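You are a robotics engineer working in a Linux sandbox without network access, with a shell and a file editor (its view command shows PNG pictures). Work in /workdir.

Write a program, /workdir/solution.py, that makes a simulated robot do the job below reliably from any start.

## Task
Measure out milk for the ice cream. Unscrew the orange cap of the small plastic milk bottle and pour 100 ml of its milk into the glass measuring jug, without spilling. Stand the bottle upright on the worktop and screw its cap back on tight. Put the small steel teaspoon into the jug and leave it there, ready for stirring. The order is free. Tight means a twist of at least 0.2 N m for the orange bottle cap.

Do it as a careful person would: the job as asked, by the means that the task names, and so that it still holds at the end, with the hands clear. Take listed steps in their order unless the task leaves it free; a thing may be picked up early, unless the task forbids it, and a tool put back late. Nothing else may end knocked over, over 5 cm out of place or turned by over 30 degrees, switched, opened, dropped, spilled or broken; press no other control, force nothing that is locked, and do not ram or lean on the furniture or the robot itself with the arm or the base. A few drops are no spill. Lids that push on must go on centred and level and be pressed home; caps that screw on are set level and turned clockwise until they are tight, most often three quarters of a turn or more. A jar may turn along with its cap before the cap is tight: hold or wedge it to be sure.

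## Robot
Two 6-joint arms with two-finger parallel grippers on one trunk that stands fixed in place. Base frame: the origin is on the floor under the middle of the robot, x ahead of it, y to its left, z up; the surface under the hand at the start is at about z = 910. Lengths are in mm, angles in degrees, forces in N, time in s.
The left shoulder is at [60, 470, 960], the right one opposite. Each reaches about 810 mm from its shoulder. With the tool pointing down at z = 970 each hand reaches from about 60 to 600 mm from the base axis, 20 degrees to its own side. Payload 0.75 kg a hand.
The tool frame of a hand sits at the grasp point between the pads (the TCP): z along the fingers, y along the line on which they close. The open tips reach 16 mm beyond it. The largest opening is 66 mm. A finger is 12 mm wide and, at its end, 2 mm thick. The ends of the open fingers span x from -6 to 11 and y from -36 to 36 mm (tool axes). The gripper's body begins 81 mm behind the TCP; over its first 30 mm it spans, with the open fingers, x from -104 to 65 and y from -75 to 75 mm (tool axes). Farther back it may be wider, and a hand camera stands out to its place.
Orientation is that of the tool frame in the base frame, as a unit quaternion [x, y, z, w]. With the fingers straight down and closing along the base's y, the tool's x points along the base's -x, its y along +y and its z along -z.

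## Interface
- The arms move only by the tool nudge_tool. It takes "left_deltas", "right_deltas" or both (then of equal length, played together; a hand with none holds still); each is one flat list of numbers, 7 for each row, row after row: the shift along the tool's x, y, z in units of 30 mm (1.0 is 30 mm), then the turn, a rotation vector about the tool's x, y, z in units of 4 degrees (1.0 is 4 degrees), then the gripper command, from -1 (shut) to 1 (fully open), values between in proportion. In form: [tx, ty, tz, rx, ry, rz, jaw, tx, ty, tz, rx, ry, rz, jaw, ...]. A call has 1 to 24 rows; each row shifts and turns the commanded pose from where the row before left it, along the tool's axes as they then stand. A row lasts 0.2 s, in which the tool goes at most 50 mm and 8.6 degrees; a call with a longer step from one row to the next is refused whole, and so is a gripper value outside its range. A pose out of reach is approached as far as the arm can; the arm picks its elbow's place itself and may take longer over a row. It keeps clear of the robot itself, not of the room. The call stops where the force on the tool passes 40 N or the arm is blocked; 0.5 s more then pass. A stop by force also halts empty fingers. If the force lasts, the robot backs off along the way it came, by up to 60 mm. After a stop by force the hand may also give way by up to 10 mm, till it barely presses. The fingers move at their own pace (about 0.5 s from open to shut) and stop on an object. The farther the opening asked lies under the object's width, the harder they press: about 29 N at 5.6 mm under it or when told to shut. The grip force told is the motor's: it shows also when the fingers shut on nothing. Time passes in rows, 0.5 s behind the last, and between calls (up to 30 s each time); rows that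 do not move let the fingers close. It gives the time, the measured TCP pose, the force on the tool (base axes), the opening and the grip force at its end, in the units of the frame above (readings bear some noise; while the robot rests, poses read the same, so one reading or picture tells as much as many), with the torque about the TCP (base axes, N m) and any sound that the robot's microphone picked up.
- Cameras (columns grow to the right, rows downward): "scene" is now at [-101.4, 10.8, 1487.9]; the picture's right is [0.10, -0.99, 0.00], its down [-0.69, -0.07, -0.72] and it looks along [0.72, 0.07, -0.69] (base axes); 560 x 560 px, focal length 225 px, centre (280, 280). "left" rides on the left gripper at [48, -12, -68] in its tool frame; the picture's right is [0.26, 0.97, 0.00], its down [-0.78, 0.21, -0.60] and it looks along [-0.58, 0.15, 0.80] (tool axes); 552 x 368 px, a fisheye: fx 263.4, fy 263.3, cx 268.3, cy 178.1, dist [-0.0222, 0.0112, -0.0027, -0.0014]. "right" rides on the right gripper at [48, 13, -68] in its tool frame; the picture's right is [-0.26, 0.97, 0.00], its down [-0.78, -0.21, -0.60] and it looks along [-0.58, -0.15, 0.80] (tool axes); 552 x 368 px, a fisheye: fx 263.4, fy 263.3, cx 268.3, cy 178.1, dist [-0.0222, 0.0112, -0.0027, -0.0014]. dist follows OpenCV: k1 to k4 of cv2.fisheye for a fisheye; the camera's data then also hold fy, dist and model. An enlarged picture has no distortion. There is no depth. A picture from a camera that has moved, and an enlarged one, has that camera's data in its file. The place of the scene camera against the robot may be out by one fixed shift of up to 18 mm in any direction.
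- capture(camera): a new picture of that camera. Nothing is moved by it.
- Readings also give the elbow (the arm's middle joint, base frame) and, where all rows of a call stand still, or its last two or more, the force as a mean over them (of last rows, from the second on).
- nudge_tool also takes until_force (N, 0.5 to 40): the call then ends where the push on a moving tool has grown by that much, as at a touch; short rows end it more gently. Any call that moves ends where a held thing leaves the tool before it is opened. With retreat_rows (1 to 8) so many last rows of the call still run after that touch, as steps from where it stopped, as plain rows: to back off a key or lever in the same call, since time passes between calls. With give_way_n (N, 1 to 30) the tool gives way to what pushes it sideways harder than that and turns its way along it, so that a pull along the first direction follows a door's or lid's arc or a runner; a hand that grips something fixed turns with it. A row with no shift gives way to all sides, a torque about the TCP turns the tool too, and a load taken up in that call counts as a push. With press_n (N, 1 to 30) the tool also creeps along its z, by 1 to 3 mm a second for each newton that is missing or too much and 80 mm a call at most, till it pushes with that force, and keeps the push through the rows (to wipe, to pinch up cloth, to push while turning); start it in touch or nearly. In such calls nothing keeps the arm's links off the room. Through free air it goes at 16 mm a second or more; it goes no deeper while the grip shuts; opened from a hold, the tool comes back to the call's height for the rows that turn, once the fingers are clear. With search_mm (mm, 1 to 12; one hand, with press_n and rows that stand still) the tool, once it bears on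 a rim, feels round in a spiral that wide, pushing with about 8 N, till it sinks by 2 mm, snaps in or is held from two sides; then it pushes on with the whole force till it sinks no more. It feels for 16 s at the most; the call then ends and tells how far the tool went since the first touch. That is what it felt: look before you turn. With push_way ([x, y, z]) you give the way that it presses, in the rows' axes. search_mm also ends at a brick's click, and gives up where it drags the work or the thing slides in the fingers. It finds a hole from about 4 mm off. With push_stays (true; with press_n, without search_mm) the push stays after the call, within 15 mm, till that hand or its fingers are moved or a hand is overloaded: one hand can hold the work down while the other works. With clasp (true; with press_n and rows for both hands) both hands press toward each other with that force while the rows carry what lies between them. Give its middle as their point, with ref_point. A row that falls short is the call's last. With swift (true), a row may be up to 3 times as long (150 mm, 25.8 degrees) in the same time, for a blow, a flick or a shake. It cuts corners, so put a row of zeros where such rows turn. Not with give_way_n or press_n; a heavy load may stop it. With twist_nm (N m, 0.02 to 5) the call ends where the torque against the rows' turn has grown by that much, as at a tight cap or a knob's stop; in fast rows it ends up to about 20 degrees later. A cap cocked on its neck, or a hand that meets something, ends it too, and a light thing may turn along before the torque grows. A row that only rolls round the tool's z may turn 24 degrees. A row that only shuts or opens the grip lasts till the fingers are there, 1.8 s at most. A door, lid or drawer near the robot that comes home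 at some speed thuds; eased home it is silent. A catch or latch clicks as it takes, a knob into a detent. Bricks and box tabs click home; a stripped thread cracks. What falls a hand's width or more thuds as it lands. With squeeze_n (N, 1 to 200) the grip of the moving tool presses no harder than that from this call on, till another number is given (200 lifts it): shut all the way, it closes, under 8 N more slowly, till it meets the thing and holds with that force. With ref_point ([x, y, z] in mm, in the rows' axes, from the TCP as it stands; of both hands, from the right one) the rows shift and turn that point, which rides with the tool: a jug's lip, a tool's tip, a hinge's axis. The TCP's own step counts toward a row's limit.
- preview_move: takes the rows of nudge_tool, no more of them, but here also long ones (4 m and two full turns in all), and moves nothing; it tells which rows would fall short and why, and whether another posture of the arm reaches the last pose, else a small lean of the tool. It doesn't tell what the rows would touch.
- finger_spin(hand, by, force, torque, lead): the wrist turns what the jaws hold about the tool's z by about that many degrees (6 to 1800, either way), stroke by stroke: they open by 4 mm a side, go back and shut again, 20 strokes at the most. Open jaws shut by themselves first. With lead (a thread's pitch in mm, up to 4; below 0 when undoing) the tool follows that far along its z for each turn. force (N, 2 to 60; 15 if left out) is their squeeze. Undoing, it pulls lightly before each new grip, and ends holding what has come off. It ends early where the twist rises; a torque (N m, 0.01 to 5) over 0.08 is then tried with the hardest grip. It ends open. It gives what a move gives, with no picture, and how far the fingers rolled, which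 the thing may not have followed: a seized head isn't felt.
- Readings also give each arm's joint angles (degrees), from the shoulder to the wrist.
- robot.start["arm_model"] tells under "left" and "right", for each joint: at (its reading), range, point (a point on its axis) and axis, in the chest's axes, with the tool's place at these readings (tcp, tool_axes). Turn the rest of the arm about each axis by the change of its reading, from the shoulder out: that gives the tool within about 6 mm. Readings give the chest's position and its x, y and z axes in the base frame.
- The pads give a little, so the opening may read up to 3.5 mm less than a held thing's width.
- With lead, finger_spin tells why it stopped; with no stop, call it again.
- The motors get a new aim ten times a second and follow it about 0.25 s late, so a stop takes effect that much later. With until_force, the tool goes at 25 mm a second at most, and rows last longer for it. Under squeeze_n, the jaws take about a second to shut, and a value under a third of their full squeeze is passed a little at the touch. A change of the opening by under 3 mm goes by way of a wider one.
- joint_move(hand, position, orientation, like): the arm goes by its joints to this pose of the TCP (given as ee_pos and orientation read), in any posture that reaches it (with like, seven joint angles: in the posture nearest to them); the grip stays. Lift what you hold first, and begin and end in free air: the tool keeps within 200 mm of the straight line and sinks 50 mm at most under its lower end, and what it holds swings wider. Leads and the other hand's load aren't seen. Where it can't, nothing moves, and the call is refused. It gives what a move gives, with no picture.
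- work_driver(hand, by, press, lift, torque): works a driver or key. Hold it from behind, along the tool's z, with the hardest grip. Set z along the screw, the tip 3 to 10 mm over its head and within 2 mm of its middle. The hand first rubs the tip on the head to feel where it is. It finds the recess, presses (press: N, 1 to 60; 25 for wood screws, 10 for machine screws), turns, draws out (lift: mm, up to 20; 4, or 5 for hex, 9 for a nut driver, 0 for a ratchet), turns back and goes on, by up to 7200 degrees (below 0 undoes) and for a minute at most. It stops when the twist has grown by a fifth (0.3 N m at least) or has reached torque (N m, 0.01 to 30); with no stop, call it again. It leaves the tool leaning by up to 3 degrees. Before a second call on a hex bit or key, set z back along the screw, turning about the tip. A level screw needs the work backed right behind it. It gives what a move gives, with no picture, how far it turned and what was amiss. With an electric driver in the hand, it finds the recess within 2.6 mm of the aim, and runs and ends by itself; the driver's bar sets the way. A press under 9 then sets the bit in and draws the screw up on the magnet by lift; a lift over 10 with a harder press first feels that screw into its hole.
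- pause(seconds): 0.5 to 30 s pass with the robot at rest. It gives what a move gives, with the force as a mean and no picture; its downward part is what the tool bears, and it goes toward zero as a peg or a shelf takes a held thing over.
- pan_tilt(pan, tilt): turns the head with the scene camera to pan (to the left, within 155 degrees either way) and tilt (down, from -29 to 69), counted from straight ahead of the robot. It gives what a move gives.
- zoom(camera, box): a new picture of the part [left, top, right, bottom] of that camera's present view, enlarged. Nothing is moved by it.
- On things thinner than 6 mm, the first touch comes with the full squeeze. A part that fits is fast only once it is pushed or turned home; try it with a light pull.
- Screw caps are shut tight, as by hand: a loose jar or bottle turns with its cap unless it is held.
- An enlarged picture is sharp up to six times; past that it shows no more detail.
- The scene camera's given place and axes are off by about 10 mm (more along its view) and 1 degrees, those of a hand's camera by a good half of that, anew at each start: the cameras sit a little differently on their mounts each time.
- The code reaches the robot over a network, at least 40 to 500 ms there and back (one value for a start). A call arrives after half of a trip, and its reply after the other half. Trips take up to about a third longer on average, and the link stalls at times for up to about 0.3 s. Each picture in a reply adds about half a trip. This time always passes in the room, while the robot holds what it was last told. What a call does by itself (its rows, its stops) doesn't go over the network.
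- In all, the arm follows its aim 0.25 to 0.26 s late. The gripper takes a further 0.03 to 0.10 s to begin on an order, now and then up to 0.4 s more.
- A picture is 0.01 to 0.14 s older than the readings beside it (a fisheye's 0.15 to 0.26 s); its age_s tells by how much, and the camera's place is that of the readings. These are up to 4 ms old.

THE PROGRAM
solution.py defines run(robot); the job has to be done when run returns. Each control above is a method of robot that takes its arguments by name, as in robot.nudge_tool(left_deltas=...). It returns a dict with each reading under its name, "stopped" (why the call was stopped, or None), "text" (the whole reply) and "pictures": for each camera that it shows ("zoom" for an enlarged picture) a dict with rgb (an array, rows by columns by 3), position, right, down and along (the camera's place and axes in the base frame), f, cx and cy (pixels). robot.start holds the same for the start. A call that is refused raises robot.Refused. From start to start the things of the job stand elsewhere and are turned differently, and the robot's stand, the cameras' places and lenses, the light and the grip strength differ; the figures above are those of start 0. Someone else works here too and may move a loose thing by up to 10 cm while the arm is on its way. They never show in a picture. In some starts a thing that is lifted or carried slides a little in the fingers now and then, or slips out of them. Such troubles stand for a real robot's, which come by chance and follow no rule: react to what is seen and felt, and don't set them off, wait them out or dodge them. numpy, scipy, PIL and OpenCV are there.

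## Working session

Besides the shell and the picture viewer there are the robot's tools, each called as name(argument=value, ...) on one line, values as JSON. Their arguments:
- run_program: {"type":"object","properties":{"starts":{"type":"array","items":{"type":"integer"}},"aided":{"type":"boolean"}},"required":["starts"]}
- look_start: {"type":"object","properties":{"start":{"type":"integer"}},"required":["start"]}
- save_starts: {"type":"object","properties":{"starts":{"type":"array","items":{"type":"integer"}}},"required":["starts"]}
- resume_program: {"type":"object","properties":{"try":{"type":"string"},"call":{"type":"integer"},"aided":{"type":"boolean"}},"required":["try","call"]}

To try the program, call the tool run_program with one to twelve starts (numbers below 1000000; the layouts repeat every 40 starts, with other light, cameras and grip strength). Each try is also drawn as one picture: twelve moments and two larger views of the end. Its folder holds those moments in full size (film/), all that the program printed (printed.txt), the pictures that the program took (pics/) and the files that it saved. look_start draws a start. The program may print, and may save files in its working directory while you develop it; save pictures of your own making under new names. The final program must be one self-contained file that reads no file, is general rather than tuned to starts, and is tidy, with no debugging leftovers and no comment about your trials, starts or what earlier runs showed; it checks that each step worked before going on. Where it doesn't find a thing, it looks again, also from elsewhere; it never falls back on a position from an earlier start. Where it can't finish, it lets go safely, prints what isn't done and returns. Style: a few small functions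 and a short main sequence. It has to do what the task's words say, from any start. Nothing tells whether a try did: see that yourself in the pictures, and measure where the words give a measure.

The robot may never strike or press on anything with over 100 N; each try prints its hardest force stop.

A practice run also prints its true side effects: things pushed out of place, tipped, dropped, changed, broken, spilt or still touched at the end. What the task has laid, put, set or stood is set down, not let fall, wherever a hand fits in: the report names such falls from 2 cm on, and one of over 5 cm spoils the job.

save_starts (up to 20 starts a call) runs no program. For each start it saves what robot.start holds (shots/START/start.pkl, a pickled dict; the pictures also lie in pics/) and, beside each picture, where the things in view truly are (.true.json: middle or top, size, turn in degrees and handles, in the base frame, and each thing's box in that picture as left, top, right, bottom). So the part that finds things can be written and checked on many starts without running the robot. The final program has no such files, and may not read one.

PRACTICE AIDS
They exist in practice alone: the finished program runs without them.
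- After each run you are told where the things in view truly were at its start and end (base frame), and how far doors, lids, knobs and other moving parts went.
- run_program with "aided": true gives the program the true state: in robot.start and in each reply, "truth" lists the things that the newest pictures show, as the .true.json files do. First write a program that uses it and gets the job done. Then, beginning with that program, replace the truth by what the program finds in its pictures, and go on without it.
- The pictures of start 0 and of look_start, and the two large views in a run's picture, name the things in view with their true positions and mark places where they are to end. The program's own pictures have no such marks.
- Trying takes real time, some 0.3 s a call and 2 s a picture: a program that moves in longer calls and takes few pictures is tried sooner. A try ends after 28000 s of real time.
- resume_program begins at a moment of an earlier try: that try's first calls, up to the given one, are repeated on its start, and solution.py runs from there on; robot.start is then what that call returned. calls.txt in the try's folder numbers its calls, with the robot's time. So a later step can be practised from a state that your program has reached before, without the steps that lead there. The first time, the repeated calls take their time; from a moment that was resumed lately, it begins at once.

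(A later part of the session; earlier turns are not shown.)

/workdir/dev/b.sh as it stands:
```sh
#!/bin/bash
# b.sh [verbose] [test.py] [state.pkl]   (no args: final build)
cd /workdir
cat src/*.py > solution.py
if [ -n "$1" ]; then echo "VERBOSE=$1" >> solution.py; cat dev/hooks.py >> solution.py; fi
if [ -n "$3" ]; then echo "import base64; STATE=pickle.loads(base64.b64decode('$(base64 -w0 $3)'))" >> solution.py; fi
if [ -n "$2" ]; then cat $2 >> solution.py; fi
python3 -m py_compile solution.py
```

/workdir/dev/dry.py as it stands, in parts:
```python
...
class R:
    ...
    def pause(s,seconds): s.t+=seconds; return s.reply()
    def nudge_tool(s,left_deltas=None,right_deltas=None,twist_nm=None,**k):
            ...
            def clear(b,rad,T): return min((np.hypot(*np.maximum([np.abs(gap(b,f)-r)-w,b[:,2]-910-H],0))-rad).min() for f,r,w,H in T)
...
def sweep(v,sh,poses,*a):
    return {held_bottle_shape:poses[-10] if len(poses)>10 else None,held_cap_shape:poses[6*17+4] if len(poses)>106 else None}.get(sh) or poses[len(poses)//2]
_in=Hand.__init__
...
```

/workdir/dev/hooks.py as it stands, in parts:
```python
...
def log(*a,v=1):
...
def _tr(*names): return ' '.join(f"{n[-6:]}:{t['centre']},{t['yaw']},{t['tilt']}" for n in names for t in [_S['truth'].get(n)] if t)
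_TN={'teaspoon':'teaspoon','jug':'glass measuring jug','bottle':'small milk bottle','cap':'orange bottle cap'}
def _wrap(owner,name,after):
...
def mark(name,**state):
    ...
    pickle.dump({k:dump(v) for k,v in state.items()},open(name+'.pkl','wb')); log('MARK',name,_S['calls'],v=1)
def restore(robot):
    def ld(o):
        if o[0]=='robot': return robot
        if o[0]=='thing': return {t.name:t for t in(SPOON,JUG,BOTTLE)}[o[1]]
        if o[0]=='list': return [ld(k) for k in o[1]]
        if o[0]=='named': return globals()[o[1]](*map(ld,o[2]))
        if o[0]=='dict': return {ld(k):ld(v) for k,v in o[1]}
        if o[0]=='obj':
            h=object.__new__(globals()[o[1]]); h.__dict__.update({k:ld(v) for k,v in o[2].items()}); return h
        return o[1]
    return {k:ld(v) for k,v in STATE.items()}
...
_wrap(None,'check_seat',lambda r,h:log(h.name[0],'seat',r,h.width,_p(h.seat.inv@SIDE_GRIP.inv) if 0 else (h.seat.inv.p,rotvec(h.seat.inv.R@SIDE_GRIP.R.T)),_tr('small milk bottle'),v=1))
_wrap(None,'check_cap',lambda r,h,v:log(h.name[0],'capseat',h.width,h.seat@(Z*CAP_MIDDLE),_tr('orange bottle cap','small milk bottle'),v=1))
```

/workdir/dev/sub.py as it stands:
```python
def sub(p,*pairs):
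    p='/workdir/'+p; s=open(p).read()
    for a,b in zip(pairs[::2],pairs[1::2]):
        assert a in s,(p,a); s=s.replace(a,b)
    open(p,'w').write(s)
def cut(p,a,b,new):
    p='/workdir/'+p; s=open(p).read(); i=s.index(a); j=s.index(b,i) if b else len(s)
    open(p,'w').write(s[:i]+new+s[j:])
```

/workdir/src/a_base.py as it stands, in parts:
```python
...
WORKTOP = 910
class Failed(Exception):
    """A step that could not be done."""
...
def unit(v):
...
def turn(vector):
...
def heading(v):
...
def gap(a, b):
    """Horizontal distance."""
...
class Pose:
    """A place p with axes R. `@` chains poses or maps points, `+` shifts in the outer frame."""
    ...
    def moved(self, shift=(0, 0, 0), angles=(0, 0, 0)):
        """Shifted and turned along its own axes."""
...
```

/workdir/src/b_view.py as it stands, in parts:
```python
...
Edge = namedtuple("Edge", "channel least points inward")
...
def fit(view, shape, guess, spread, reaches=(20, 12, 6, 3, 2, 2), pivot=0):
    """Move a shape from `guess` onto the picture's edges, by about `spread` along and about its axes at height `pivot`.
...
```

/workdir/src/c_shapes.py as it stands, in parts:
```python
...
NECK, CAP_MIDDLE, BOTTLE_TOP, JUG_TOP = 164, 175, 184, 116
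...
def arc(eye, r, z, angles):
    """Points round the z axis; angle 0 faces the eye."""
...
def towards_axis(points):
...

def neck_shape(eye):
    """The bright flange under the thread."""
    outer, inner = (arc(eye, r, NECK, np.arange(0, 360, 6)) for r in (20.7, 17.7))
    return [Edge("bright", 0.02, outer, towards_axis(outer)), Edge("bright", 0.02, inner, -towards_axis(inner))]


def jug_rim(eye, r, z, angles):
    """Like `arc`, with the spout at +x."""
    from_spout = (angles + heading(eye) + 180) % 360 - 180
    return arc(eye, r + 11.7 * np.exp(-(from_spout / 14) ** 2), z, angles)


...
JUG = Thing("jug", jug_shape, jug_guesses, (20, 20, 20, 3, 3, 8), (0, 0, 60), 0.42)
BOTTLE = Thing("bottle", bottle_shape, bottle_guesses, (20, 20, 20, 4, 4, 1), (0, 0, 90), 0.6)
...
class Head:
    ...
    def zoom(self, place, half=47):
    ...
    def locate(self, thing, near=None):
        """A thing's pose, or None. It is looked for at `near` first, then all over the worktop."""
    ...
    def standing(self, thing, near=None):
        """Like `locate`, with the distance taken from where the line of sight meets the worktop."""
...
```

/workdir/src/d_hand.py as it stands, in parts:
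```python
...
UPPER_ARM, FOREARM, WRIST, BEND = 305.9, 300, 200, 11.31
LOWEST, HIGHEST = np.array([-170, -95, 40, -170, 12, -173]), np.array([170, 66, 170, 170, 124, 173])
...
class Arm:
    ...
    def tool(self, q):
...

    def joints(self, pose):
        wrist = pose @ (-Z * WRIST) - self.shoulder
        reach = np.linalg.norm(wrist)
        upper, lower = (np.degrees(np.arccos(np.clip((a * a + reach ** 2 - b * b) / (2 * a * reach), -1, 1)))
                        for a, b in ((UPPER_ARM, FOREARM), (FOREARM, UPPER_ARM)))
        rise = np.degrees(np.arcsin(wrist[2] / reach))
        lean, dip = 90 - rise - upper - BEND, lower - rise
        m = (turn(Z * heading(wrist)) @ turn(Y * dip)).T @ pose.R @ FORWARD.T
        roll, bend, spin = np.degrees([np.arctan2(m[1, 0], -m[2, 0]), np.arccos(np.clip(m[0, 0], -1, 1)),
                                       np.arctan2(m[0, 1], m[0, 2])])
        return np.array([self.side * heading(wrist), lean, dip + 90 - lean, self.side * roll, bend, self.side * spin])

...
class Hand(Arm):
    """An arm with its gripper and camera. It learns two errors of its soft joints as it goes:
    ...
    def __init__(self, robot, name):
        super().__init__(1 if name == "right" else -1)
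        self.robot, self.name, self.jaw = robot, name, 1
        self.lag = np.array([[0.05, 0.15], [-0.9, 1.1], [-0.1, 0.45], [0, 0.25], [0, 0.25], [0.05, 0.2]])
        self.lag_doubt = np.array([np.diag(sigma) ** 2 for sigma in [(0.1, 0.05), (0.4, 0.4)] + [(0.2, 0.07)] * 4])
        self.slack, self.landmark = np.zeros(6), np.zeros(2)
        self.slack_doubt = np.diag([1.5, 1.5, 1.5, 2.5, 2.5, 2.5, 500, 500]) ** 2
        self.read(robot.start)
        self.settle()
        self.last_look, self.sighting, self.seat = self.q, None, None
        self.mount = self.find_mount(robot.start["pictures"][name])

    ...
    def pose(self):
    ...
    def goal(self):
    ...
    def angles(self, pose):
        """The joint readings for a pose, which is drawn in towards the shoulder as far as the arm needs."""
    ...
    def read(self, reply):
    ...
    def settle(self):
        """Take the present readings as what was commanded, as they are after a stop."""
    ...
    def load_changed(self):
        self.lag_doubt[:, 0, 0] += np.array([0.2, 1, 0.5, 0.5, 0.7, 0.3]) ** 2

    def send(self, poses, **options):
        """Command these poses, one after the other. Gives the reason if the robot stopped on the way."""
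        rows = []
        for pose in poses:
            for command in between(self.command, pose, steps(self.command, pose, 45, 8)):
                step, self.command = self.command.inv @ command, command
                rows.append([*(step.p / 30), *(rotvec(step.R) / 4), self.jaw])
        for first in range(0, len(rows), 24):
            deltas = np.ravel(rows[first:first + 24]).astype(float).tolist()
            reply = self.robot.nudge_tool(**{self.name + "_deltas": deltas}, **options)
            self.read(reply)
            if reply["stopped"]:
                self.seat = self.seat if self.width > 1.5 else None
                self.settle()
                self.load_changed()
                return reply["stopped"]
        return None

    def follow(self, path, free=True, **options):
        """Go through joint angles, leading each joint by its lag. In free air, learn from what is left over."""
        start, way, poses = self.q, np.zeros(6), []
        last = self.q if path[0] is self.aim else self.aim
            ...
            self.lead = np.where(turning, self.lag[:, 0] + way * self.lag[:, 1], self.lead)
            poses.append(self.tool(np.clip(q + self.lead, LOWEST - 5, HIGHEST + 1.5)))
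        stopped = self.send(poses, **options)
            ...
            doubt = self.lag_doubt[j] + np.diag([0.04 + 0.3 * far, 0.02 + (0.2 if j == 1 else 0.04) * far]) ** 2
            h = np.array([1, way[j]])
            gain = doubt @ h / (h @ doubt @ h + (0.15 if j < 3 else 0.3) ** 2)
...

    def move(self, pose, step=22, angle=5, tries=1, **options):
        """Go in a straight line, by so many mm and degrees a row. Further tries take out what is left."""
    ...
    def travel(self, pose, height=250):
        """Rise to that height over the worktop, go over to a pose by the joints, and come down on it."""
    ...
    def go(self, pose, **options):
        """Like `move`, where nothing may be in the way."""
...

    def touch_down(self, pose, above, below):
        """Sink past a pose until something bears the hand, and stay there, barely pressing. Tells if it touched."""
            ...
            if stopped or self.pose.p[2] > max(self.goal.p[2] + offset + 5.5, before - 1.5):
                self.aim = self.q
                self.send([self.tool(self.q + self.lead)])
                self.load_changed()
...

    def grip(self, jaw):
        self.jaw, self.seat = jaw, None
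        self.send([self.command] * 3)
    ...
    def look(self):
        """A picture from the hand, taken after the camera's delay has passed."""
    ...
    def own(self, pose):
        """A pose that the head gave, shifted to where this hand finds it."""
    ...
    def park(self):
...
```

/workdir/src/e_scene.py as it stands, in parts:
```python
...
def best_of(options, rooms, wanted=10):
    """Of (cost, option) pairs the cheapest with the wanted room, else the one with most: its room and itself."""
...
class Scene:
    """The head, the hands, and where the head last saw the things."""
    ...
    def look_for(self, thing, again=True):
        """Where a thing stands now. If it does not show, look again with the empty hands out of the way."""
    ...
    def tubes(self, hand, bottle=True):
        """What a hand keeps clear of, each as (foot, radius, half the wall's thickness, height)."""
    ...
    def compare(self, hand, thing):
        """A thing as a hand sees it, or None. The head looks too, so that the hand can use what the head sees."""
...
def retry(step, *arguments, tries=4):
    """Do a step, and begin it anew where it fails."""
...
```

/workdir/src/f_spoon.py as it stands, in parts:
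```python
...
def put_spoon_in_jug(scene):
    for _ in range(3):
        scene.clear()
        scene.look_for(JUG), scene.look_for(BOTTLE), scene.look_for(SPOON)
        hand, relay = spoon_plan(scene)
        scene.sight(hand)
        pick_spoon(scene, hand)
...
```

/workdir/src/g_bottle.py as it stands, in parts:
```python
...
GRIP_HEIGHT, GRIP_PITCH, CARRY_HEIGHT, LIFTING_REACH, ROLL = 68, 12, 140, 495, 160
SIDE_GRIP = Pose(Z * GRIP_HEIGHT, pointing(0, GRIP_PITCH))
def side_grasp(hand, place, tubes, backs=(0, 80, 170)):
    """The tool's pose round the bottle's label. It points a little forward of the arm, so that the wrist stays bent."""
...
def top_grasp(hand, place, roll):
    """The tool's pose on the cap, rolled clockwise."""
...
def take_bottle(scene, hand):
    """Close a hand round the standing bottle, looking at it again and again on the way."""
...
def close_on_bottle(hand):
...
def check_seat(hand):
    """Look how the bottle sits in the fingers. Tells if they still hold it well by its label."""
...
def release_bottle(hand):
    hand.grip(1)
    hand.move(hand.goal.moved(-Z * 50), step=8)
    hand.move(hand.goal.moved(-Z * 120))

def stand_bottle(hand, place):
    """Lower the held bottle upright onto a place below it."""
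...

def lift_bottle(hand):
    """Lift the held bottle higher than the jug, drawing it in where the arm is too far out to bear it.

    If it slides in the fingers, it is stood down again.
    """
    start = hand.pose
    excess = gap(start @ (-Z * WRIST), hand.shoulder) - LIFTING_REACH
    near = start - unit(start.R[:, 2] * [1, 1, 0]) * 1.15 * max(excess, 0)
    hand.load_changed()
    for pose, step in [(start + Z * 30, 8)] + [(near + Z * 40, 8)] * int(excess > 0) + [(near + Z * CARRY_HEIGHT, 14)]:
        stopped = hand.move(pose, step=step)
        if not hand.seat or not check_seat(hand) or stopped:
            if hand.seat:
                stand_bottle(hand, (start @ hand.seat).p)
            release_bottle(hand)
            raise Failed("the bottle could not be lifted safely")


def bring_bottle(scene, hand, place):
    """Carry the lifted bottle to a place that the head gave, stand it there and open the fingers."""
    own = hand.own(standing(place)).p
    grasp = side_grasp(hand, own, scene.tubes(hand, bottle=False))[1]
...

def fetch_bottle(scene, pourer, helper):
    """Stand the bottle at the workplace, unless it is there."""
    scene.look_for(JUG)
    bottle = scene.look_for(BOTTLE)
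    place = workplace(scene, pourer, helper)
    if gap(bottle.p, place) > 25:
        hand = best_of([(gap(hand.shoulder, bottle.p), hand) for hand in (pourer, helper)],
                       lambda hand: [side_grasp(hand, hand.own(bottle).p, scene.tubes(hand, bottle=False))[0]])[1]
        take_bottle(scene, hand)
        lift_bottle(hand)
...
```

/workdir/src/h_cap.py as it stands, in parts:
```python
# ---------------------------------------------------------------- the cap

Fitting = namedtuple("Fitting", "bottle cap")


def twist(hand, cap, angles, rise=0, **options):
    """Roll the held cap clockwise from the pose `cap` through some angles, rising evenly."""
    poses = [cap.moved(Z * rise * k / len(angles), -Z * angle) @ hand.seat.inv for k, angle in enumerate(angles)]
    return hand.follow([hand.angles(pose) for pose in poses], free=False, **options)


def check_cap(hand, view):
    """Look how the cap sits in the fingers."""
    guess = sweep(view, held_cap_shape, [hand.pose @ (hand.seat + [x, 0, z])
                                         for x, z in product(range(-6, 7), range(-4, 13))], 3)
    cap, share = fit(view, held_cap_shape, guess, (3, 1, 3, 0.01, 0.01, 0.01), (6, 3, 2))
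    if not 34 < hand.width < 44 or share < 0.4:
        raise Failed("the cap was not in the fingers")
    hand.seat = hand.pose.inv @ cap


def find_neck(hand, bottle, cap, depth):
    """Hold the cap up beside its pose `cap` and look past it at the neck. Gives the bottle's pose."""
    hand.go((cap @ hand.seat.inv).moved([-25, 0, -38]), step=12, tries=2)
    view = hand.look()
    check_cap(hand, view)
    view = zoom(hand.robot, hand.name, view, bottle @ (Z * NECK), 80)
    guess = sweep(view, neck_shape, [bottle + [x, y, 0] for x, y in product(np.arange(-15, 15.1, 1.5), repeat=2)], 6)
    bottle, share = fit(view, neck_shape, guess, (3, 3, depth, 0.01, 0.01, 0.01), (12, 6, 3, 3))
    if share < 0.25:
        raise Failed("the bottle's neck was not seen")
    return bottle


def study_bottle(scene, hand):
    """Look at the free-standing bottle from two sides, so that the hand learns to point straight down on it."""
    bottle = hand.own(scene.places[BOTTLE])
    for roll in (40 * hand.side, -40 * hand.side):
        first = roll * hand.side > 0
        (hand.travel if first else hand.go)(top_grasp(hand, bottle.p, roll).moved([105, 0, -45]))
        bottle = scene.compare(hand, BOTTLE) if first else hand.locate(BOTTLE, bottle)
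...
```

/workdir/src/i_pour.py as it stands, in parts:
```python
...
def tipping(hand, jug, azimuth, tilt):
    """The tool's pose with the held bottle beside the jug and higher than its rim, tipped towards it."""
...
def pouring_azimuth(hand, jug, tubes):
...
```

```bash
cd /workdir && f(){ sed 's/ M=\[[^]]*\]//; s/  */ /g; s/array//g' | cut -c1-150; }; grep "find teasp" runs/034_start14/log.txt | f; sed -n '/grip -1 5/,/Traceback/p' runs/034_start14/log.txt | grep -v "held_\|slack" | f | head -48
```

```text
 1.4#16 find teaspoon 0.79 [355.2 7.1 906.4] r[ 0.1 0.2 90.6] aspoon:[350.0, 84.0, 917.0],91.0,0
 24.8#22 find teaspoon 0.77 [358.2 23.8 911.3] r[ 0.1 -0.2 91.1] aspoon:[350.0, 84.0, 917.0],91.0,0
 27.5#24 find teaspoon 0.51 [321.6 -6.6 898.4] r[ 0. -0.3 90.7] aspoon:[300.0, 6.0, 917.0],93.0,18
 35.7#29 find teaspoon 0.68 [299.8 -78.3 911.1] r[ 0. 0. 93.6] aspoon:[297.0, 1.0, 917.0],94.0,18
 43.8#32 find teaspoon 0.78 [307.8 -60.6 911.6] r[ 0.2 0. 92.9] aspoon:[297.0, 1.0, 917.0],94.0,18
 46.5#34 find teaspoon 0.65 [308.6 -59.7 908.9] r[ 0.5 -0.2 93.3] aspoon:[297.0, 1.0, 917.0],94.0,18
 103.4#75 r grip -1 58.7
 103.4#76 r seat True 58.7 (([ 1.8, 0.2, 66.5]), ([-1.1, 2.4, 0. ])) bottle:[595.0, 11.0, 1000.0],-21.0,0
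 105.6#77 r p=[589.9 19.1 982.5] dp=[ 0. 1.7 -24.8] dR=[-1.3 1.6 0.3] q=[ 50 47 60 -93 28 102] F=[1.8, 3.5, -12.6] w=58.7
 105.6#78 r seat True 58.7 (([ 2.8, 0.2, 67.8]), ([-0.6, 1.3, 0. ])) bottle:[596.0, 13.0, 1007.0],-20.0,1
 107.4#79 STOPPED stopped in row 3 (right hand): the force on the tool passed its limit at 40 N (the readings are from after the
 107.4#79 r p=[585.8 15.5 979.8] dp=[0. 0. 0.] dR=[0. 0. 0.] q=[ 51 46 62 -95 29 103] F=[-13.3, -14.7, -0.6] w=58.7
 107.4#80 r seat True 58.7 (([ 3. , 0.2, 67.6]), ([-0.7, 2.6, 0. ])) bottle:[591.0, 10.0, 1001.0],-21.0,1
 109.7#81 r p=[ 592.5 20.8 1004. ] dp=[ 0. 1.6 -3.6] dR=[0.2 0.4 0.2] q=[ 50 47 56 -83 28 91] F=[9.1, 10.7, -17.1] w=58.7
 111.0#82 r p=[ 593.4 18.3 1001.6] dp=[ 0.9 -0.9 12. ] dR=[ 1.1 -0.6 -0.1] q=[ 50 46 57 -88 28 97] F=[2.0, 4.2, 0.6] w=58.7
 111.8#83 r p=[593.6 18.2 988. ] dp=[ 1.2 -0.9 3.4] dR=[ 0.1 0.1 -0.1] q=[ 50 47 58 -88 28 97] F=[-4.8, -4.5, 1.8] w=58.7
 112.6#84 r p=[594. 18.6 983.8] dp=[ 1.6 -0.5 4.2] dR=[ 0.2 0.1 -0.1] q=[ 50 48 58 -89 28 98] F=[2.5, 2.2, 1.0] w=58.7
 113.6#85 r p=[594. 18.4 978.4] dp=[ 1.6 -0.8 3.8] dR=[ 0.1 0.2 -0.2] q=[ 50 48 58 -90 28 99] F=[-0.9, -0.1, 0.7] w=58.7
 114.5#86 r p=[593.9 18.3 977.6] dp=[ 1.5 -0.8 8. ] dR=[ 0.5 -0.2 -0.2] q=[ 50 48 58 -92 28 101] F=[1.5, 4.0, 2.8] w=58.7
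 115.3#87 r p=[593.9 18.3 977.5] dp=[ 1.5 -0.8 12.9] dR=[ 0.7 -0.6 -0.1] q=[ 50 48 59 -93 28 102] F=[0.9, 1.9, 5.8] w=58.7
 116.1#88 r touch True [ 1.6 -0.9 -0. ]
 117.5#89 r grip 1 65.9
 119.8#90 r p=[ 549.4 -1.7 1018.8] dp=[ 1.1 -3.5 29.5] dR=[ 1.8 -2. -0. ] q=[ 53 36 75 -103 32 114] F=[14.6, 16.5, -4.1] w=65.9
 121.6#91 r p=[ 439.2 -40.6 1025.4] dp=[ 0.6 -2.7 7.6] dR=[ 0.9 -0.7 -0.1] q=[ 62 19 101 -106 41 124] F=[8.7, 13.6, -4.5] w=65.9
 121.6#92 find jug 0.75 [600.8 148.6 910.1] r[ -0. -0. -109.1] ng jug:[607.0, 178.0, 968.0],-109.0,0
 121.6#93 find bottle 0.81 [596.2 2.4 904.1] r[0.2 0.5 0.5] bottle:[586.0, 9.0, 1000.0],8.0,0
 121.6#94 find bottle 0.81 [596.5 2.4 903.6] r[0.2 0.6 0.4] bottle:[586.0, 9.0, 1000.0],8.0,0
 127.6#95 l p=[ 435.2 21.3 1149.3] dp=[ 9.5 2.2 -10.7] dR=[0.6 0.6 1. ] q=[ 68 26 66 -75 70 88] F=[-5.4, 20.1, -1.1] w=65.7
 129.7#96 l p=[ 422. 17.6 1077.3] dp=[-3.7 -1.4 63.9] dR=[-10.6 -3.8 -0.5] q=[ 70 27 82 -87 66 119] F=[-5.3, 5.3, 36.3] w=66.1
 130.5#97 l p=[ 422.1 17.4 1076.6] dp=[-3.6 -1.7 63.2] dR=[-10.6 -4. -0.3] q=[ 70 27 82 -88 67 119] F=[-4.9, 7.3, 35.8] w=66.1
 130.5#98 find bottle 0.58 [588.8 20.5 913.5] r[-0.5 4.6 0.4] bottle:[586.0, 9.0, 1000.0],8.0,0
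 132.1#99 l p=[ 422.1 17.4 1075.5] dp=[-3.6 -1.6 62.2] dR=[-10.6 -4. -0.4] q=[ 70 27 82 -88 67 119] F=[-4.3, 7.2, 34.4] w=66.1
 132.1#100 find jug 0.75 [600.9 148.6 910. ] r[ -0. -0. -109.2] ng jug:[607.0, 178.0, 968.0],-109.0,0
 132.1#101 find bottle 0.67 [599.4 1.6 901.3] r[-0.1 0.9 0.5] bottle:[586.0, 9.0, 1000.0],8.0,0
 132.1#102 find bottle 0.68 [599.6 1.5 901.2] r[-0.1 0.9 0.5] bottle:[586.0, 9.0, 1000.0],8.0,0
 135.0#103 STOPPED stopped in row 1 (left hand): the force on the tool passed its limit at 40 N (the readings are from after the 
 135.0#103 l p=[ 423. 17. 1072.1] dp=[0. 0. 0.] dR=[0. 0. 0.] q=[ 70 28 82 -88 67 119] F=[-0.4, 3.5, -0.3] w=65.9
 135.0#104 find jug 0.75 [600.9 148.5 910. ] r[ -0. -0. -109.2] ng jug:[607.0, 178.0, 968.0],-109.0,0
 135.0#105 find bottle 0.67 [599. 2. 901.5] r[ 0. 1. -0.] bottle:[586.0, 9.0, 1000.0],8.0,0
 135.0#106 find bottle 0.67 [599.4 1.6 901.4] r[-0.1 0.9 -0. ] bottle:[586.0, 9.0, 1000.0],8.0,0
 138.0#107 l p=[ 420. 20.3 1052.3] dp=[-5.9 1.9 38.9] dR=[-8.4 -1.9 0.3] q=[ 70 28 84 -86 67 119] F=[2.9, -1.1, 30.6] w=65.9
 138.0#108 find bottle 0.66 [597.2 22.3 913.7] r[ 0.3 1.5 -0. ] bottle:[586.0, 9.0, 1000.0],8.0,0
 139.7#109 l p=[ 426. 13.7 1046.8] dp=[-7.7 -4.6 33.4] dR=[-6.8 -1.7 -0.2] q=[ 69 30 81 -85 67 116] F=[-11.3, 22.5, 28.0] w=65.9
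 139.7#110 find bottle 0.66 [597.3 18.3 910.3] r[-0.1 1.5 -0. ] bottle:[586.0, 9.0, 1000.0],8.0,0
 141.7#111 STOPPED stopped in row 3 (left hand): the force on the tool passed its limit at 40 N (the readings are from after the 
 141.7#111 l p=[ 434.5 8.9 1041.1] dp=[0. 0. 0.] dR=[0. 0. 0.] q=[ 68 30 82 -87 64 116] F=[-1.4, 5.7, -1.6] w=65.7
 141.7#111 Traceback (most recent call last):
```

```bash
cd /workdir
python3 - <<'E'
exec(open('dev/sub.py').read())
sub('src/d_hand.py',
"""    def joints(self, pose):
        wrist""","""    def stretch(self, pose):
        \"\"\"How far out from the shoulder the wrist is.\"\"\"
        return gap(pose @ (-Z * WRIST), self.shoulder)

    def joints(self, pose):
        wrist""",
"self.robot, self.name, self.jaw = robot, name, 1","self.robot, self.name, self.jaw, self.laden = robot, name, 1, False",
"""    def send(self, poses, **options):""","""    def strain(self, q):
        \"\"\"A factor on each joint's lag. That of the shoulder grows with the weight it bears.\"\"\"
        return np.array([1, max(self.stretch(self.tool(q)) - 110 + 200 * self.laden, 130) / 340, 1, 1, 1, 1])

    def ahead(self, q):
        \"\"\"The pose to command so that the joints come to q.\"\"\"
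        return self.tool(np.clip(q + self.lead * self.strain(q), LOWEST - 5, HIGHEST + 1.5))

    def send(self, poses, **options):""",
"poses.append(self.tool(np.clip(q + self.lead, LOWEST - 5, HIGHEST + 1.5)))","poses.append(self.ahead(q))",
"h = np.array([1, way[j]])","h = np.array([1, way[j]]) * self.strain(self.q)[j]",
"""                self.aim = self.q
                self.send([self.tool(self.q + self.lead)])""","""                self.aim, self.laden = self.q, False
                self.send([self.ahead(self.q)])""",
"self.jaw, self.seat = jaw, None","self.jaw, self.seat, self.laden = jaw, None, False",
"[0.2, 1, 0.5, 0.5, 0.7, 0.3]","[0.2, 0.4, 0.5, 0.5, 0.7, 0.3]")
cut('src/g_bottle.py','def lift_bottle','def bring_bottle','''def lift_bottle(hand):
    """Lift the held bottle higher than the jug. Where the arm is too far out to bear it, draw it in first."""
    hand.aim = hand.q
    for _ in range(3):
        excess = hand.stretch(hand.pose) - LIFTING_REACH
        if excess > 0:
            inward = -unit(hand.pose.R[:, 2] * [1, 1, 0])
            hand.move(hand.pose + inward * (excess + 15) + Z * 6, step=5, free=False)
    start, hand.laden = hand.pose, True
    for height, step in ((25, 6), (CARRY_HEIGHT, 14)):
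        stopped = hand.move(start + Z * height, step=step)
        if not hand.seat or not check_seat(hand) or stopped:
            if hand.seat:
                stand_bottle(hand, (start @ hand.seat).p)
            release_bottle(hand)
            raise Failed("the bottle could not be lifted safely")


''')
sub('src/g_bottle.py',
"""    hand.grip(1)
    hand.move(hand.goal.moved(-Z * 50), step=8)""","""    hand.grip(1)
    hand.aim = hand.q
    hand.move(hand.goal.moved(-Z * 36), step=4)""",
"""    scene.look_for(JUG)
    bottle = scene.look_for(BOTTLE)
    place""","""    scene.clear()
    scene.look_for(JUG)
    bottle = scene.look_for(BOTTLE)
    place""",
"""        hand = best_of([(gap(hand.shoulder, bottle.p), hand) for hand in (pourer, helper)],
                       lambda hand: [side_grasp(hand, hand.own(bottle).p, scene.tubes(hand, bottle=False))[0]])[1]
""","""        grasps = {hand: side_grasp(hand, hand.own(bottle).p, scene.tubes(hand, bottle=False)) for hand in scene.hands}
        hand = max(grasps, key=lambda hand: 10 * min(grasps[hand][0], 8) - hand.stretch(grasps[hand][1]))
""")
sub('src/h_cap.py',
"""    view = zoom(hand.robot, hand.name, view, bottle @ (Z * NECK), 80)
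    guess = sweep(view, neck_shape, [bottle + [x, y, 0] for x, y in product(np.arange(-15, 15.1, 1.5), repeat=2)], 6)
    bottle, share = fit(view, neck_shape, guess, (3, 3, depth, 0.01, 0.01, 0.01), (12, 6, 3, 3))
""","""    guess = sweep(view, neck_shape, [bottle + [x, y, 0] for x, y in product(np.arange(-21, 21.1, 1.5), repeat=2)], 2)
    view = zoom(hand.robot, hand.name, view, guess @ (Z * NECK), 70)
    bottle, share = fit(view, neck_shape, guess, (3, 3, depth, 0.01, 0.01, 0.01), (12, 6, 3, 3))
""")
sub('dev/hooks.py',"def restore(robot):","Hand.laden=False\ndef restore(robot):")
E
cat > dev/u3.py <<'E'
def test(robot):
    S=restore(robot); scene=S['scene']; h=[k for k in scene.hands if k.seat and k.width<45][0]; fitting=S['fitting']
    h.travel((fitting.cap@h.seat.inv).moved([-25,0,-38])); bottle=fitting.bottle
    for _ in range(3): bottle=find_neck(h,bottle,fitting.cap+(bottle.p-fitting.bottle.p),0.01)
    seated=(fitting.cap+(bottle.p-fitting.bottle.p))@h.seat.inv
    def st(tag):
        v=h.look(); log(tag,h.pose.p-seated.p,_S['last'][h.name+'_force'],_tr('orange bottle cap','small milk bottle'),v=0); return v
    for d in ([2,2],[-2,2],[-3,-3]):
        p=seated+[*d,0]
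        h.go(p+Z*24,step=10); h.go(p+Z*16,step=4,tries=3); v=st('above'); zoom(robot,h.name,v,bottle@(Z*NECK),80)
        r=robot.nudge_tool(**{h.name+'_deltas':[0,0,0,0,0,0,-1]*8},press_n=6,search_mm=5); h.read(r); h.settle(); st('search')
        h.go(p+Z*24,step=4)
E
dev/b.sh 0 dev/u3.py runs/034_start27/m2.pkl
```

```text
(no output)
```

resume_program(try="034_start27", call=203, aided=true)

```text
start 27: the program ran to its end; ended at 455 s after 41 calls; force stops 0; side effects: small milk is still touched; small milk/cap is still touched; picture: runs/036_start27/film.png
truly, at the start (base frame, mm): small milk bottle middle [653.0, -325.0, 1000.0], turned 140.0 degrees; glass measuring jug middle [645.0, -82.0, 968.0], turned 92.0 degrees; quartz worktop top [630.0, -240.0, 910.0], turned -90.0 degrees; teaspoon middle [339.0, -199.0, 917.0], turned -65.0 degrees; kitchen scale tare button middle [524.0, 580.0, 929.0], slid to -0.0 (shut 0.0, open 2.0); orange bottle cap middle [653.0, -325.0, 1085.0], turned 140.0 degrees; steel pot middle [661.0, 266.0, 1000.0], turned -64.0 degrees; short wooden spoon middle [610.0, 512.0, 918.0], turned 0.0 degrees; top left drawer unit drawer middle [472.0, 422.0, 779.0], slid to 0.0 (shut 0.0, open 475.0); kitchen scale middle [610.0, 635.0, 919.0], turned -90.0 degrees
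truly, at the end (base frame, mm): small milk bottle middle [364.0, 124.0, 1000.0], turned -159.0 degrees; glass measuring jug middle [644.0, -83.0, 968.0], turned 91.0 degrees; quartz worktop top [630.0, -240.0, 910.0], turned -90.0 degrees; teaspoon middle [649.0, -57.0, 957.0], turned -156.0 degrees; orange bottle cap middle [360.0, 123.0, 1111.0], turned 163.0 degrees; steel pot middle [661.0, 266.0, 1000.0], turned -64.0 degrees; short whisk middle [720.0, 128.0, 937.0], turned 2.0 degrees; black pot trivet middle [620.0, 350.0, 919.0], turned -90.0 degrees; top left drawer unit drawer middle [472.0, 422.0, 779.0], slid to 0.0 (shut 0.0, open 475.0); open sugar bag middle [805.0, 220.0, 979.0], turned -82.0 degrees
truly, parts that move: kitchen scale tare button slides from 0 (shut) to 2 (open) mm: -0 at the start, -0 to -0 on the way, -0 at the end; top left drawer unit drawer slides from 0 (shut) to 475 (open) mm: 0 at the start, 0 to 0 on the way, 0 at the end; left base cupboard door turns from 0 (shut) to 108 (open) degrees: 0 at the start, 0 to 0 on the way, 0 at the end
  379 above [ 0.3  1.9 16.7] [19.6, -20.4, 15.2] le cap:[363.0, 128.0, 1106.0],163.0,1 bottle:[363.0, 125.0, 1000.0],-158.0,0
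  399 search [5.6 1.3 9.7] [-3.8, -3.1, 23.3] le cap:[368.0, 126.0, 1099.0],162.0,4 bottle:[366.0, 123.0, 1001.0],-159.0,2
  406 above [ 2.1  4.4 10.6] [-1.5, -0.3, -2.1] le cap:[365.0, 130.0, 1100.0],164.0,0 bottle:[364.0, 125.0, 1001.0],-159.0,1
  426 search [0.4 7.3 9. ] [-16.1, 9.2, 2.7] le cap:[363.0, 133.0, 1098.0],163.0,3 bottle:[364.0, 124.0, 1000.0],-159.0,0
  433 above [-3.  -2.3 14.7] [15.4, -17.8, 11.0] le cap:[360.0, 124.0, 1104.0],163.0,1 bottle:[365.0, 124.0, 1000.0],-159.0,0
  452 search [-3.8 -1.  12.5] [-15.5, 9.9, 4.0] le cap:[359.0, 125.0, 1102.0],162.0,4 bottle:[364.0, 124.0, 1000.0],-159.0,0
```

```bash
cd /workdir && f(){ sed 's/ M=\[[^]]*\]//; s/  */ /g; s/array//g' | cut -c1-260; }; grep -v held_ runs/036_start27/log.txt | f | head -24; ls runs/036_start27/pics/*zoom.png | tail -3;  python3 dev/mont.py /tmp/a.png 3 450 $(ls runs/036_start27/pics/*zoom.png | tail -3)
```

```text
 358.0#1 l p=[ 345.9 165.4 1155.5] dp=[-2. -4. -4.5] dR=[ 0.2 0.5 -0.2] q=[ 47 18 48 2 114 159] F=[-13.8, 15.1, -14.9] w=38.8
 359.3#2 l p=[ 347. 163.6 1130.4] dp=[-0.9 -5.8 -7.3] dR=[ 0.5 0.6 -0.3] q=[ 47 16 56 2 108 159] F=[16.7, -17.0, 12.7] w=38.8
 360.4#3 l p=[ 346.9 163.8 1129.7] dp=[-1. -5.6 -8. ] dR=[ 0.5 0.6 -0.3] q=[ 47 16 56 2 108 159] F=[15.7, -17.3, 13.3] w=38.8
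 361.4#4 l p=[ 349.9 169. 1137.6] dp=[ 2. -0.5 -0. ] dR=[-0. 0.1 -0.4] q=[ 47 16 55 2 108 158] F=[-2.8, 2.0, -10.8] w=38.8
 361.4#5 l capseat 38.8 [-0.1 0.3 6.2] le cap:[350.0, 158.0, 1128.0],163.0,0 bottle:[363.0, 125.0, 1000.0],-158.0,0
 361.4#6 fit neck_shape 0.41 [363.6 134.9 914.2] r[-0. -0. -0.] d [ 0.4 0. -0. ]
 365.3#7 l p=[ 355.2 158.9 1137.1] dp=[ 0.3 -0.3 -1. ] dR=[ 0.2 0.3 -0.2] q=[ 47 19 51 2 110 159] F=[-14.7, 17.6, -16.2] w=38.8
 366.4#8 l p=[ 353.3 159.8 1140.6] dp=[-1.6 0.6 2.4] dR=[-0.2 -0.1 -0.2] q=[ 47 18 51 2 110 159] F=[17.6, -17.1, 15.9] w=38.8
 366.4#9 l capseat 38.8 [-0.1 0.3 6.1] le cap:[353.0, 148.0, 1130.0],163.0,0 bottle:[363.0, 125.0, 1000.0],-158.0,0
 366.4#10 fit neck_shape 0.71 [364.5 135.3 914.2] r[-0. -0. -0.] d [-0.6 0.4 -0. ]
 370.6#11 l p=[ 352.9 159.8 1143.5] dp=[-2.9 0.2 5.4] dR=[-0.6 -0.5 0.1] q=[ 47 18 51 2 110 159] F=[-6.1, 5.9, -12.5] w=38.8
 371.6#12 l p=[ 355. 159.4 1141.8] dp=[-0.7 -0.2 3.7] dR=[-0.5 -0.4 -0.1] q=[ 47 18 51 2 110 159] F=[-6.9, 6.1, -3.0] w=38.8
 371.6#13 l capseat 38.8 [-0.1 0.5 6.4] le cap:[355.0, 148.0, 1131.0],163.0,1 bottle:[363.0, 125.0, 1000.0],-158.0,0
 371.6#14 fit neck_shape 0.7 [363.1 136. 914.2] r[-0. -0. -0.] d [-1.4 0.7 0. ]
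 375.9#15 l p=[ 366.3 138.5 1125.3] dp=[ 0.4 -0.7 0.9] dR=[0.2 0.2 0. ] q=[ 48 24 45 2 111 160] F=[-17.1, 19.8, -16.1] w=38.8
 377.2#16 l p=[ 364.9 139.5 1118. ] dp=[-1.1 0.3 1.6] dR=[0.2 0.2 0. ] q=[ 48 23 49 2 108 160] F=[19.2, -19.6, 14.3] w=38.8
 378.2#17 l p=[ 364.9 139.5 1117.9] dp=[-1.1 0.3 1.5] dR=[0.2 0.2 0. ] q=[ 48 23 49 2 108 160] F=[18.1, -18.9, 13.8] w=38.8
 379.4#18 l p=[ 364.2 139.1 1117.1] dp=[-1.7 -0.1 0.7] dR=[ 0.2 0. -0.1] q=[ 48 22 49 2 108 160] F=[19.6, -20.4, 15.2] w=38.8
 379.4#19 above [ 0.3 1.9 16.7] [19.6, -20.4, 15.2] le cap:[363.0, 128.0, 1106.0],163.0,1 bottle:[363.0, 125.0, 1000.0],-158.0,0
 399.2#21 TEXT ['the left tool went since the first touch: [5.7, -1.8, -0.1]']
 399.2#22 search [5.6 1.3 9.7] [-3.8, -3.1, 23.3] le cap:[368.0, 126.0, 1099.0],162.0,4 bottle:[366.0, 123.0, 1001.0],-159.0,2
 401.9#23 l p=[ 369.3 139.3 1110.9] dp=[ 3.3 0.2 -13.5] dR=[0.6 0.8 0.4] q=[ 47 24 48 2 108 160] F=[-19.0, 13.8, -3.7] w=38.8
 402.9#24 l p=[ 368. 140.1 1111.1] dp=[ 6.1 0.9 -13.3] dR=[0.5 0.1 0.7] q=[ 48 23 50 2 107 160] F=[13.3, -19.1, 18.0] w=38.8
 404.1#25 l p=[ 367. 140.8 1111. ] dp=[ 5. 1.6 -5.4] dR=[-0. -0.4 1. ] q=[ 48 21 52 2 106 160] F=[13.7, -18.9, 19.1] w=38.8
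runs/036_start27/pics/263_zoom.png
runs/036_start27/pics/273_zoom.png
runs/036_start27/pics/283_zoom.png
(1350, 450)
```

View /tmp/a.png

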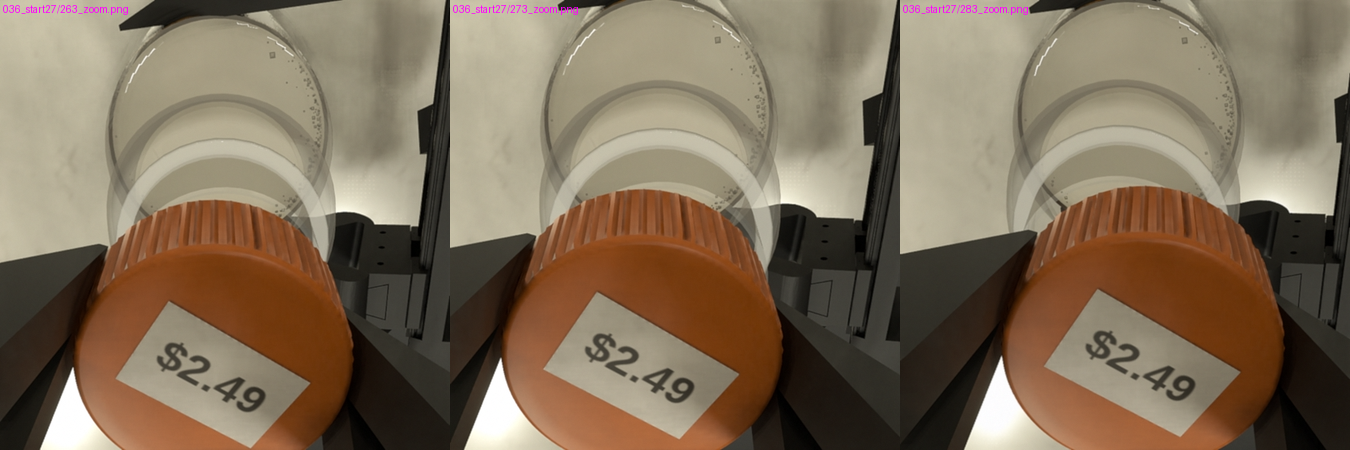

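```bash
cd /workdir
python3 - <<'E'
exec(open('dev/sub.py').read())
cut('src/c_shapes.py','def neck_shape','def jug_rim','''def neck_shape(eye, span=180):
    """The bright flange under the thread."""
    outer, inner = (arc(eye, r, NECK, np.linspace(-span, span, 50)) for r in (20.7, 17.7))
    return [Edge("bright", 0.02, outer, towards_axis(outer)), Edge("bright", 0.02, inner, -towards_axis(inner))]


def half_neck_shape(eye):
    return neck_shape(eye, 72)


''')
sub('src/d_hand.py','''    def touch_down(''','''    def trim(self, shift):
        """Shift the fingertips a little to the side, by the wrist alone, which has the least friction."""
        tilt = turn(np.degrees(np.cross(self.pose.R[:, 2], shift)) / WRIST)
        wanted = self.angles(Pose(self.pose.p + shift, tilt @ self.pose.R))
        self.aim = np.r_[self.aim[:3], self.q[3:]]
        self.follow([np.r_[self.aim[:3], wanted[3:]]])

    def touch_down(''')
open('src/h_cap.py','w').write('''# ---------------------------------------------------------------- the cap
# A cap's pose is that of the bottle on which it would sit tight.

def twist(hand, angles, rise, **options):
    """Roll the held cap clockwise through some angles, rising evenly. Gives the reason if it stopped early."""
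    cap = hand.goal @ hand.seat
    poses = [cap.moved(Z * rise * k / len(angles), -Z * angle) @ hand.seat.inv for k, angle in enumerate(angles)]
    return hand.follow([hand.angles(pose) for pose in poses], free=False, **options)


def check_cap(hand, view):
    """Look how the cap sits in the fingers."""
    guess = sweep(view, held_cap_shape, [hand.pose @ (hand.seat + [x, 0, z])
                                         for x, z in product(range(-6, 7), range(-4, 13))], 3)
    cap, share = fit(view, held_cap_shape, guess, (3, 1, 3, 0.01, 0.01, 0.01), (6, 3, 2))
    if not 34 < hand.width < 44 or share < 0.4:
        raise Failed("the cap was not in the fingers")
    hand.seat = hand.pose.inv @ cap


def study_bottle(scene, hand):
    """Look at the free-standing bottle from two sides, so that the hand learns to point straight down on it."""
    bottle = hand.own(scene.places[BOTTLE])
    for roll in (40 * hand.side, -40 * hand.side):
        first = roll * hand.side > 0
        (hand.travel if first else hand.go)(top_grasp(hand, bottle.p, roll).moved([105, 0, -45]))
        bottle = scene.compare(hand, BOTTLE) if first else hand.locate(BOTTLE, bottle)
        if not bottle:
            raise Failed(f"the {hand.name} hand did not see the bottle")
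    return bottle


def grip_cap(hand, bottle):
    """Come down on the cap with the wrist rolled clockwise, looking at it on the way, and grip it by its middle."""
    hand.go(top_grasp(hand, bottle.p, 20) + Z * 45)
    for height in (40, 24, 0, 0, 0):
        grasp = top_grasp(hand, bottle.p, ROLL) + Z * (bottle.p[2] - WORKTOP)
        if height == 0 and np.linalg.norm(hand.pose.p - grasp.p) < 1.2:
            break
        hand.go(grasp + Z * height, step=8, angle=7, tries=1 if height else 2)
        bottle, share = fit(hand.look(), cap_shape, bottle, (6, 6, 3, 0.01, 0.01, 0.01), (40, 20, 12, 6, 3, 2))
        if share < 0.5:
            hand.go(grasp + Z * 45)
            raise Failed(f"the {hand.name} hand did not see the cap")
    hand.grip(-1)
    hand.seat = hand.pose.inv @ bottle
    check_cap(hand, hand.look())


def unscrew(hand):
    """Turn the gripped cap off and lift it. Gives the bottle's pose, turned as the cap was when it came off."""
    bottle = hand.pose @ hand.seat
    twist(hand, np.arange(0, -2 * ROLL - 1, -6.4), rise=4)
    hand.move(hand.goal + Z * 12, step=3, free=False)
    if (hand.pose @ hand.seat).p[2] - bottle.p[2] < 9:
        raise Failed("the cap did not come off")
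    hand.go(hand.goal + Z * 16, step=8)
    return bottle.moved(angles=Z * 2 * ROLL)


def find_neck(hand, bottle, shape, within):
    """Look past the held cap at the neck, within some mm of where it is expected. Gives the bottle's pose."""
    view = hand.look()
    check_cap(hand, view)
    shifts = product(np.arange(-within, within + 1, 1.5), repeat=2)
    guess = sweep(view, shape, [bottle + [x, y, 0] for x, y in shifts], 2)
    view = zoom(hand.robot, hand.name, view, guess @ (Z * NECK), 70)
    bottle, share = fit(view, shape, guess, (3, 3, 0.01, 0.01, 0.01, 0.01), (12, 6, 3, 3))
    if share < 0.25:
        raise Failed("the bottle's neck was not seen")
    return bottle


def set_cap_on(hand, bottle, aside):
    """Centre the held cap over the neck, `aside` from where that seems to be, and lower it. Tells if it went on."""
    for height, step in ((36, 10), (21, 4)):
        hand.go(bottle @ hand.seat.inv + Z * height, step=step)
    for _ in range(4):
        bottle = find_neck(hand, bottle, half_neck_shape, 4.5)
        off = (bottle @ (aside + Z * NECK) - hand.pose @ hand.seat @ (Z * NECK)) * [1, 1, 0]
        if np.linalg.norm(off) < 0.6:
            break
        hand.trim(off)
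    hand.move(hand.goal - Z * 22, step=3, free=False)
    return (hand.pose @ hand.seat).p[2] - bottle.p[2] < 9


def screw_on(hand, bottle):
    """Set the held cap on the neck and turn it until it is tight."""
    hand.travel((bottle @ hand.seat.inv).moved([-25, 0, -42]))
    bottle = find_neck(hand, bottle, neck_shape, 21)
    for aside in (0 * X, 0 * X, X, -X, Y, -Y, 2 * X, -2 * X):
        if not set_cap_on(hand, bottle, 1.2 * aside):
            continue
        start = hand.q[5]
        stopped = twist(hand, np.arange(0, 2 * ROLL + 1, 4), rise=-3, twist_nm=0.3)
        turned = abs(hand.q[5] - start)
        if stopped and turned > 200:
            hand.send([hand.command.moved(angles=Z * 0.6 * k) for k in range(1, 5)])
            return turned, hand.moment[2]
        twist(hand, np.arange(0, -turned, -6.4), rise=6)
    raise Failed("the cap did not go on")


def open_bottle(scene, pourer, helper):
    fetch_bottle(scene, pourer, helper)
    bottle = study_bottle(scene, helper)
    take_bottle(scene, pourer)
    grip_cap(helper, bottle)
    return unscrew(helper)


''')
cut('src/g_bottle.py','def bring_bottle','def fetch_bottle','''def bring_bottle(hand, grasp):
    """Carry the lifted bottle to where the hand would have it in that grasp, and stand it there."""
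    bottle = grasp @ SIDE_GRIP.inv
    hand.go(bottle @ hand.seat.inv + Z * CARRY_HEIGHT, step=18, angle=4)
    check_seat(hand)
    stand_bottle(hand, bottle.p)


def regrip(hand):
    """Let the bottle settle on the worktop, and take it anew by its label."""
    grasp = standing((hand.pose @ hand.seat).p, heading(hand.pose.R[:, 2])) @ SIDE_GRIP
    hand.grip(1)
    if np.linalg.norm(grasp.p - hand.pose.p) > 6:
        hand.move(grasp, step=5, tries=2)
    if not close_on_bottle(hand):
        raise Failed("the bottle was not in the fingers")


''')
sub('src/g_bottle.py',"""        bring_bottle(scene, hand, place)
        release_bottle(hand)
""","""        bring_bottle(hand, side_grasp(hand, hand.own(standing(place)).p, scene.tubes(hand, bottle=False))[1])
        release_bottle(hand)
        scene.places[BOTTLE] = standing(place)
""")
sub('dev/hooks.py',"_wrap(None,'check_cap'","""_wrap(None,'find_neck',lambda r,h,*a:log(h.name[0],'neck cap-neck',h.pose@h.seat@(Z*NECK)-r@(Z*NECK),'true',np.subtract(*[_S['truth'][n]['centre'] for n in('orange bottle cap','small milk bottle')])-Z*85 if len(_S['truth'])>2 else '',v=1))
_wrap(None,'set_cap_on',lambda r,h,b,a:log(h.name[0],'set_cap_on',r,(h.pose@h.seat).p-b.p,v=0))
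_wrap(None,'check_cap'""")
sub('dev/dry.py',"held_cap_shape:poses[6*17+4]","held_cap_shape:poses[6*17+4]")
E
cat > dev/u2.py <<'E'
def test(robot):
    scene=Scene(robot); scene.look_for(JUG); scene.look_for(BOTTLE)
    if not globals().get('NOSPOON'): retry(put_spoon_in_jug,scene)
    scene.clear()
    pourer,helper=sorted(scene.hands,key=lambda h:gap(h.shoulder,scene.places[JUG].p))
    mark('m0',scene=scene)
    bottle=retry(open_bottle,scene,pourer,helper); grasp=pourer.pose@pourer.seat@SIDE_GRIP
    grasp=standing((pourer.pose@pourer.seat).p,heading(pourer.pose.R[:,2]))@SIDE_GRIP
    helper.park()
    mark('m1',scene=scene,bottle=bottle,grasp=grasp)
    h=pourer
    try: lift_bottle(pourer)
    except Failed as e: log(e,v=0); take_bottle(scene,h); lift_bottle(h)
    jug=h.own(scene.look_for(JUG)); az=pouring_azimuth(h,jug,scene.tubes(h,False))
    h.go(tipping(h,jug,az,0),step=18,angle=4); check_seat(h); log('pour',az,_tr(*_TN.values()))
    h.go(tipping(h,jug,az,30),angle=3); h.go(tipping(h,jug,az,55),angle=3); scene.look_for(JUG,again=False)
    for t in (69,72,75,78):
        h.go(tipping(h,jug,az,t),angle=1.5); robot.pause(seconds=3); h.look(); log('tilt',t,_tr('small milk bottle'))
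        h.go(tipping(h,jug,az,t-12),angle=2); robot.pause(seconds=3); scene.head.zoom(scene.places[JUG]@JUG.middle)
    h.go(tipping(h,jug,az,30),angle=3); h.go(tipping(h,jug,az,0),angle=3)
    bring_bottle(h,grasp); regrip(h)
    mark('m2',scene=scene,bottle=bottle)
    log('screw',retry(screw_on,helper,bottle),v=0)
    helper.grip(1); helper.go(helper.goal+Z*40,step=10); scene.clear(); release_bottle(pourer); scene.clear(); scene.look_for(JUG); scene.look_for(BOTTLE)
E
dev/b.sh 0 dev/u2.py; time python3 dev/dry.py dev/u2.py "[0,14,39]" 2>&1 | cut -c1-420
```

```text
0 118 258 {'arms': '14@screw_on'} 
14 120 258 {'arms': '14@screw_on'} 
39 118 254 {'jug': '6@stand_spoon', 'arms': '14@screw_on'} 
real	0m16.933s
user	0m16.377s
sys	0m0.155s
```

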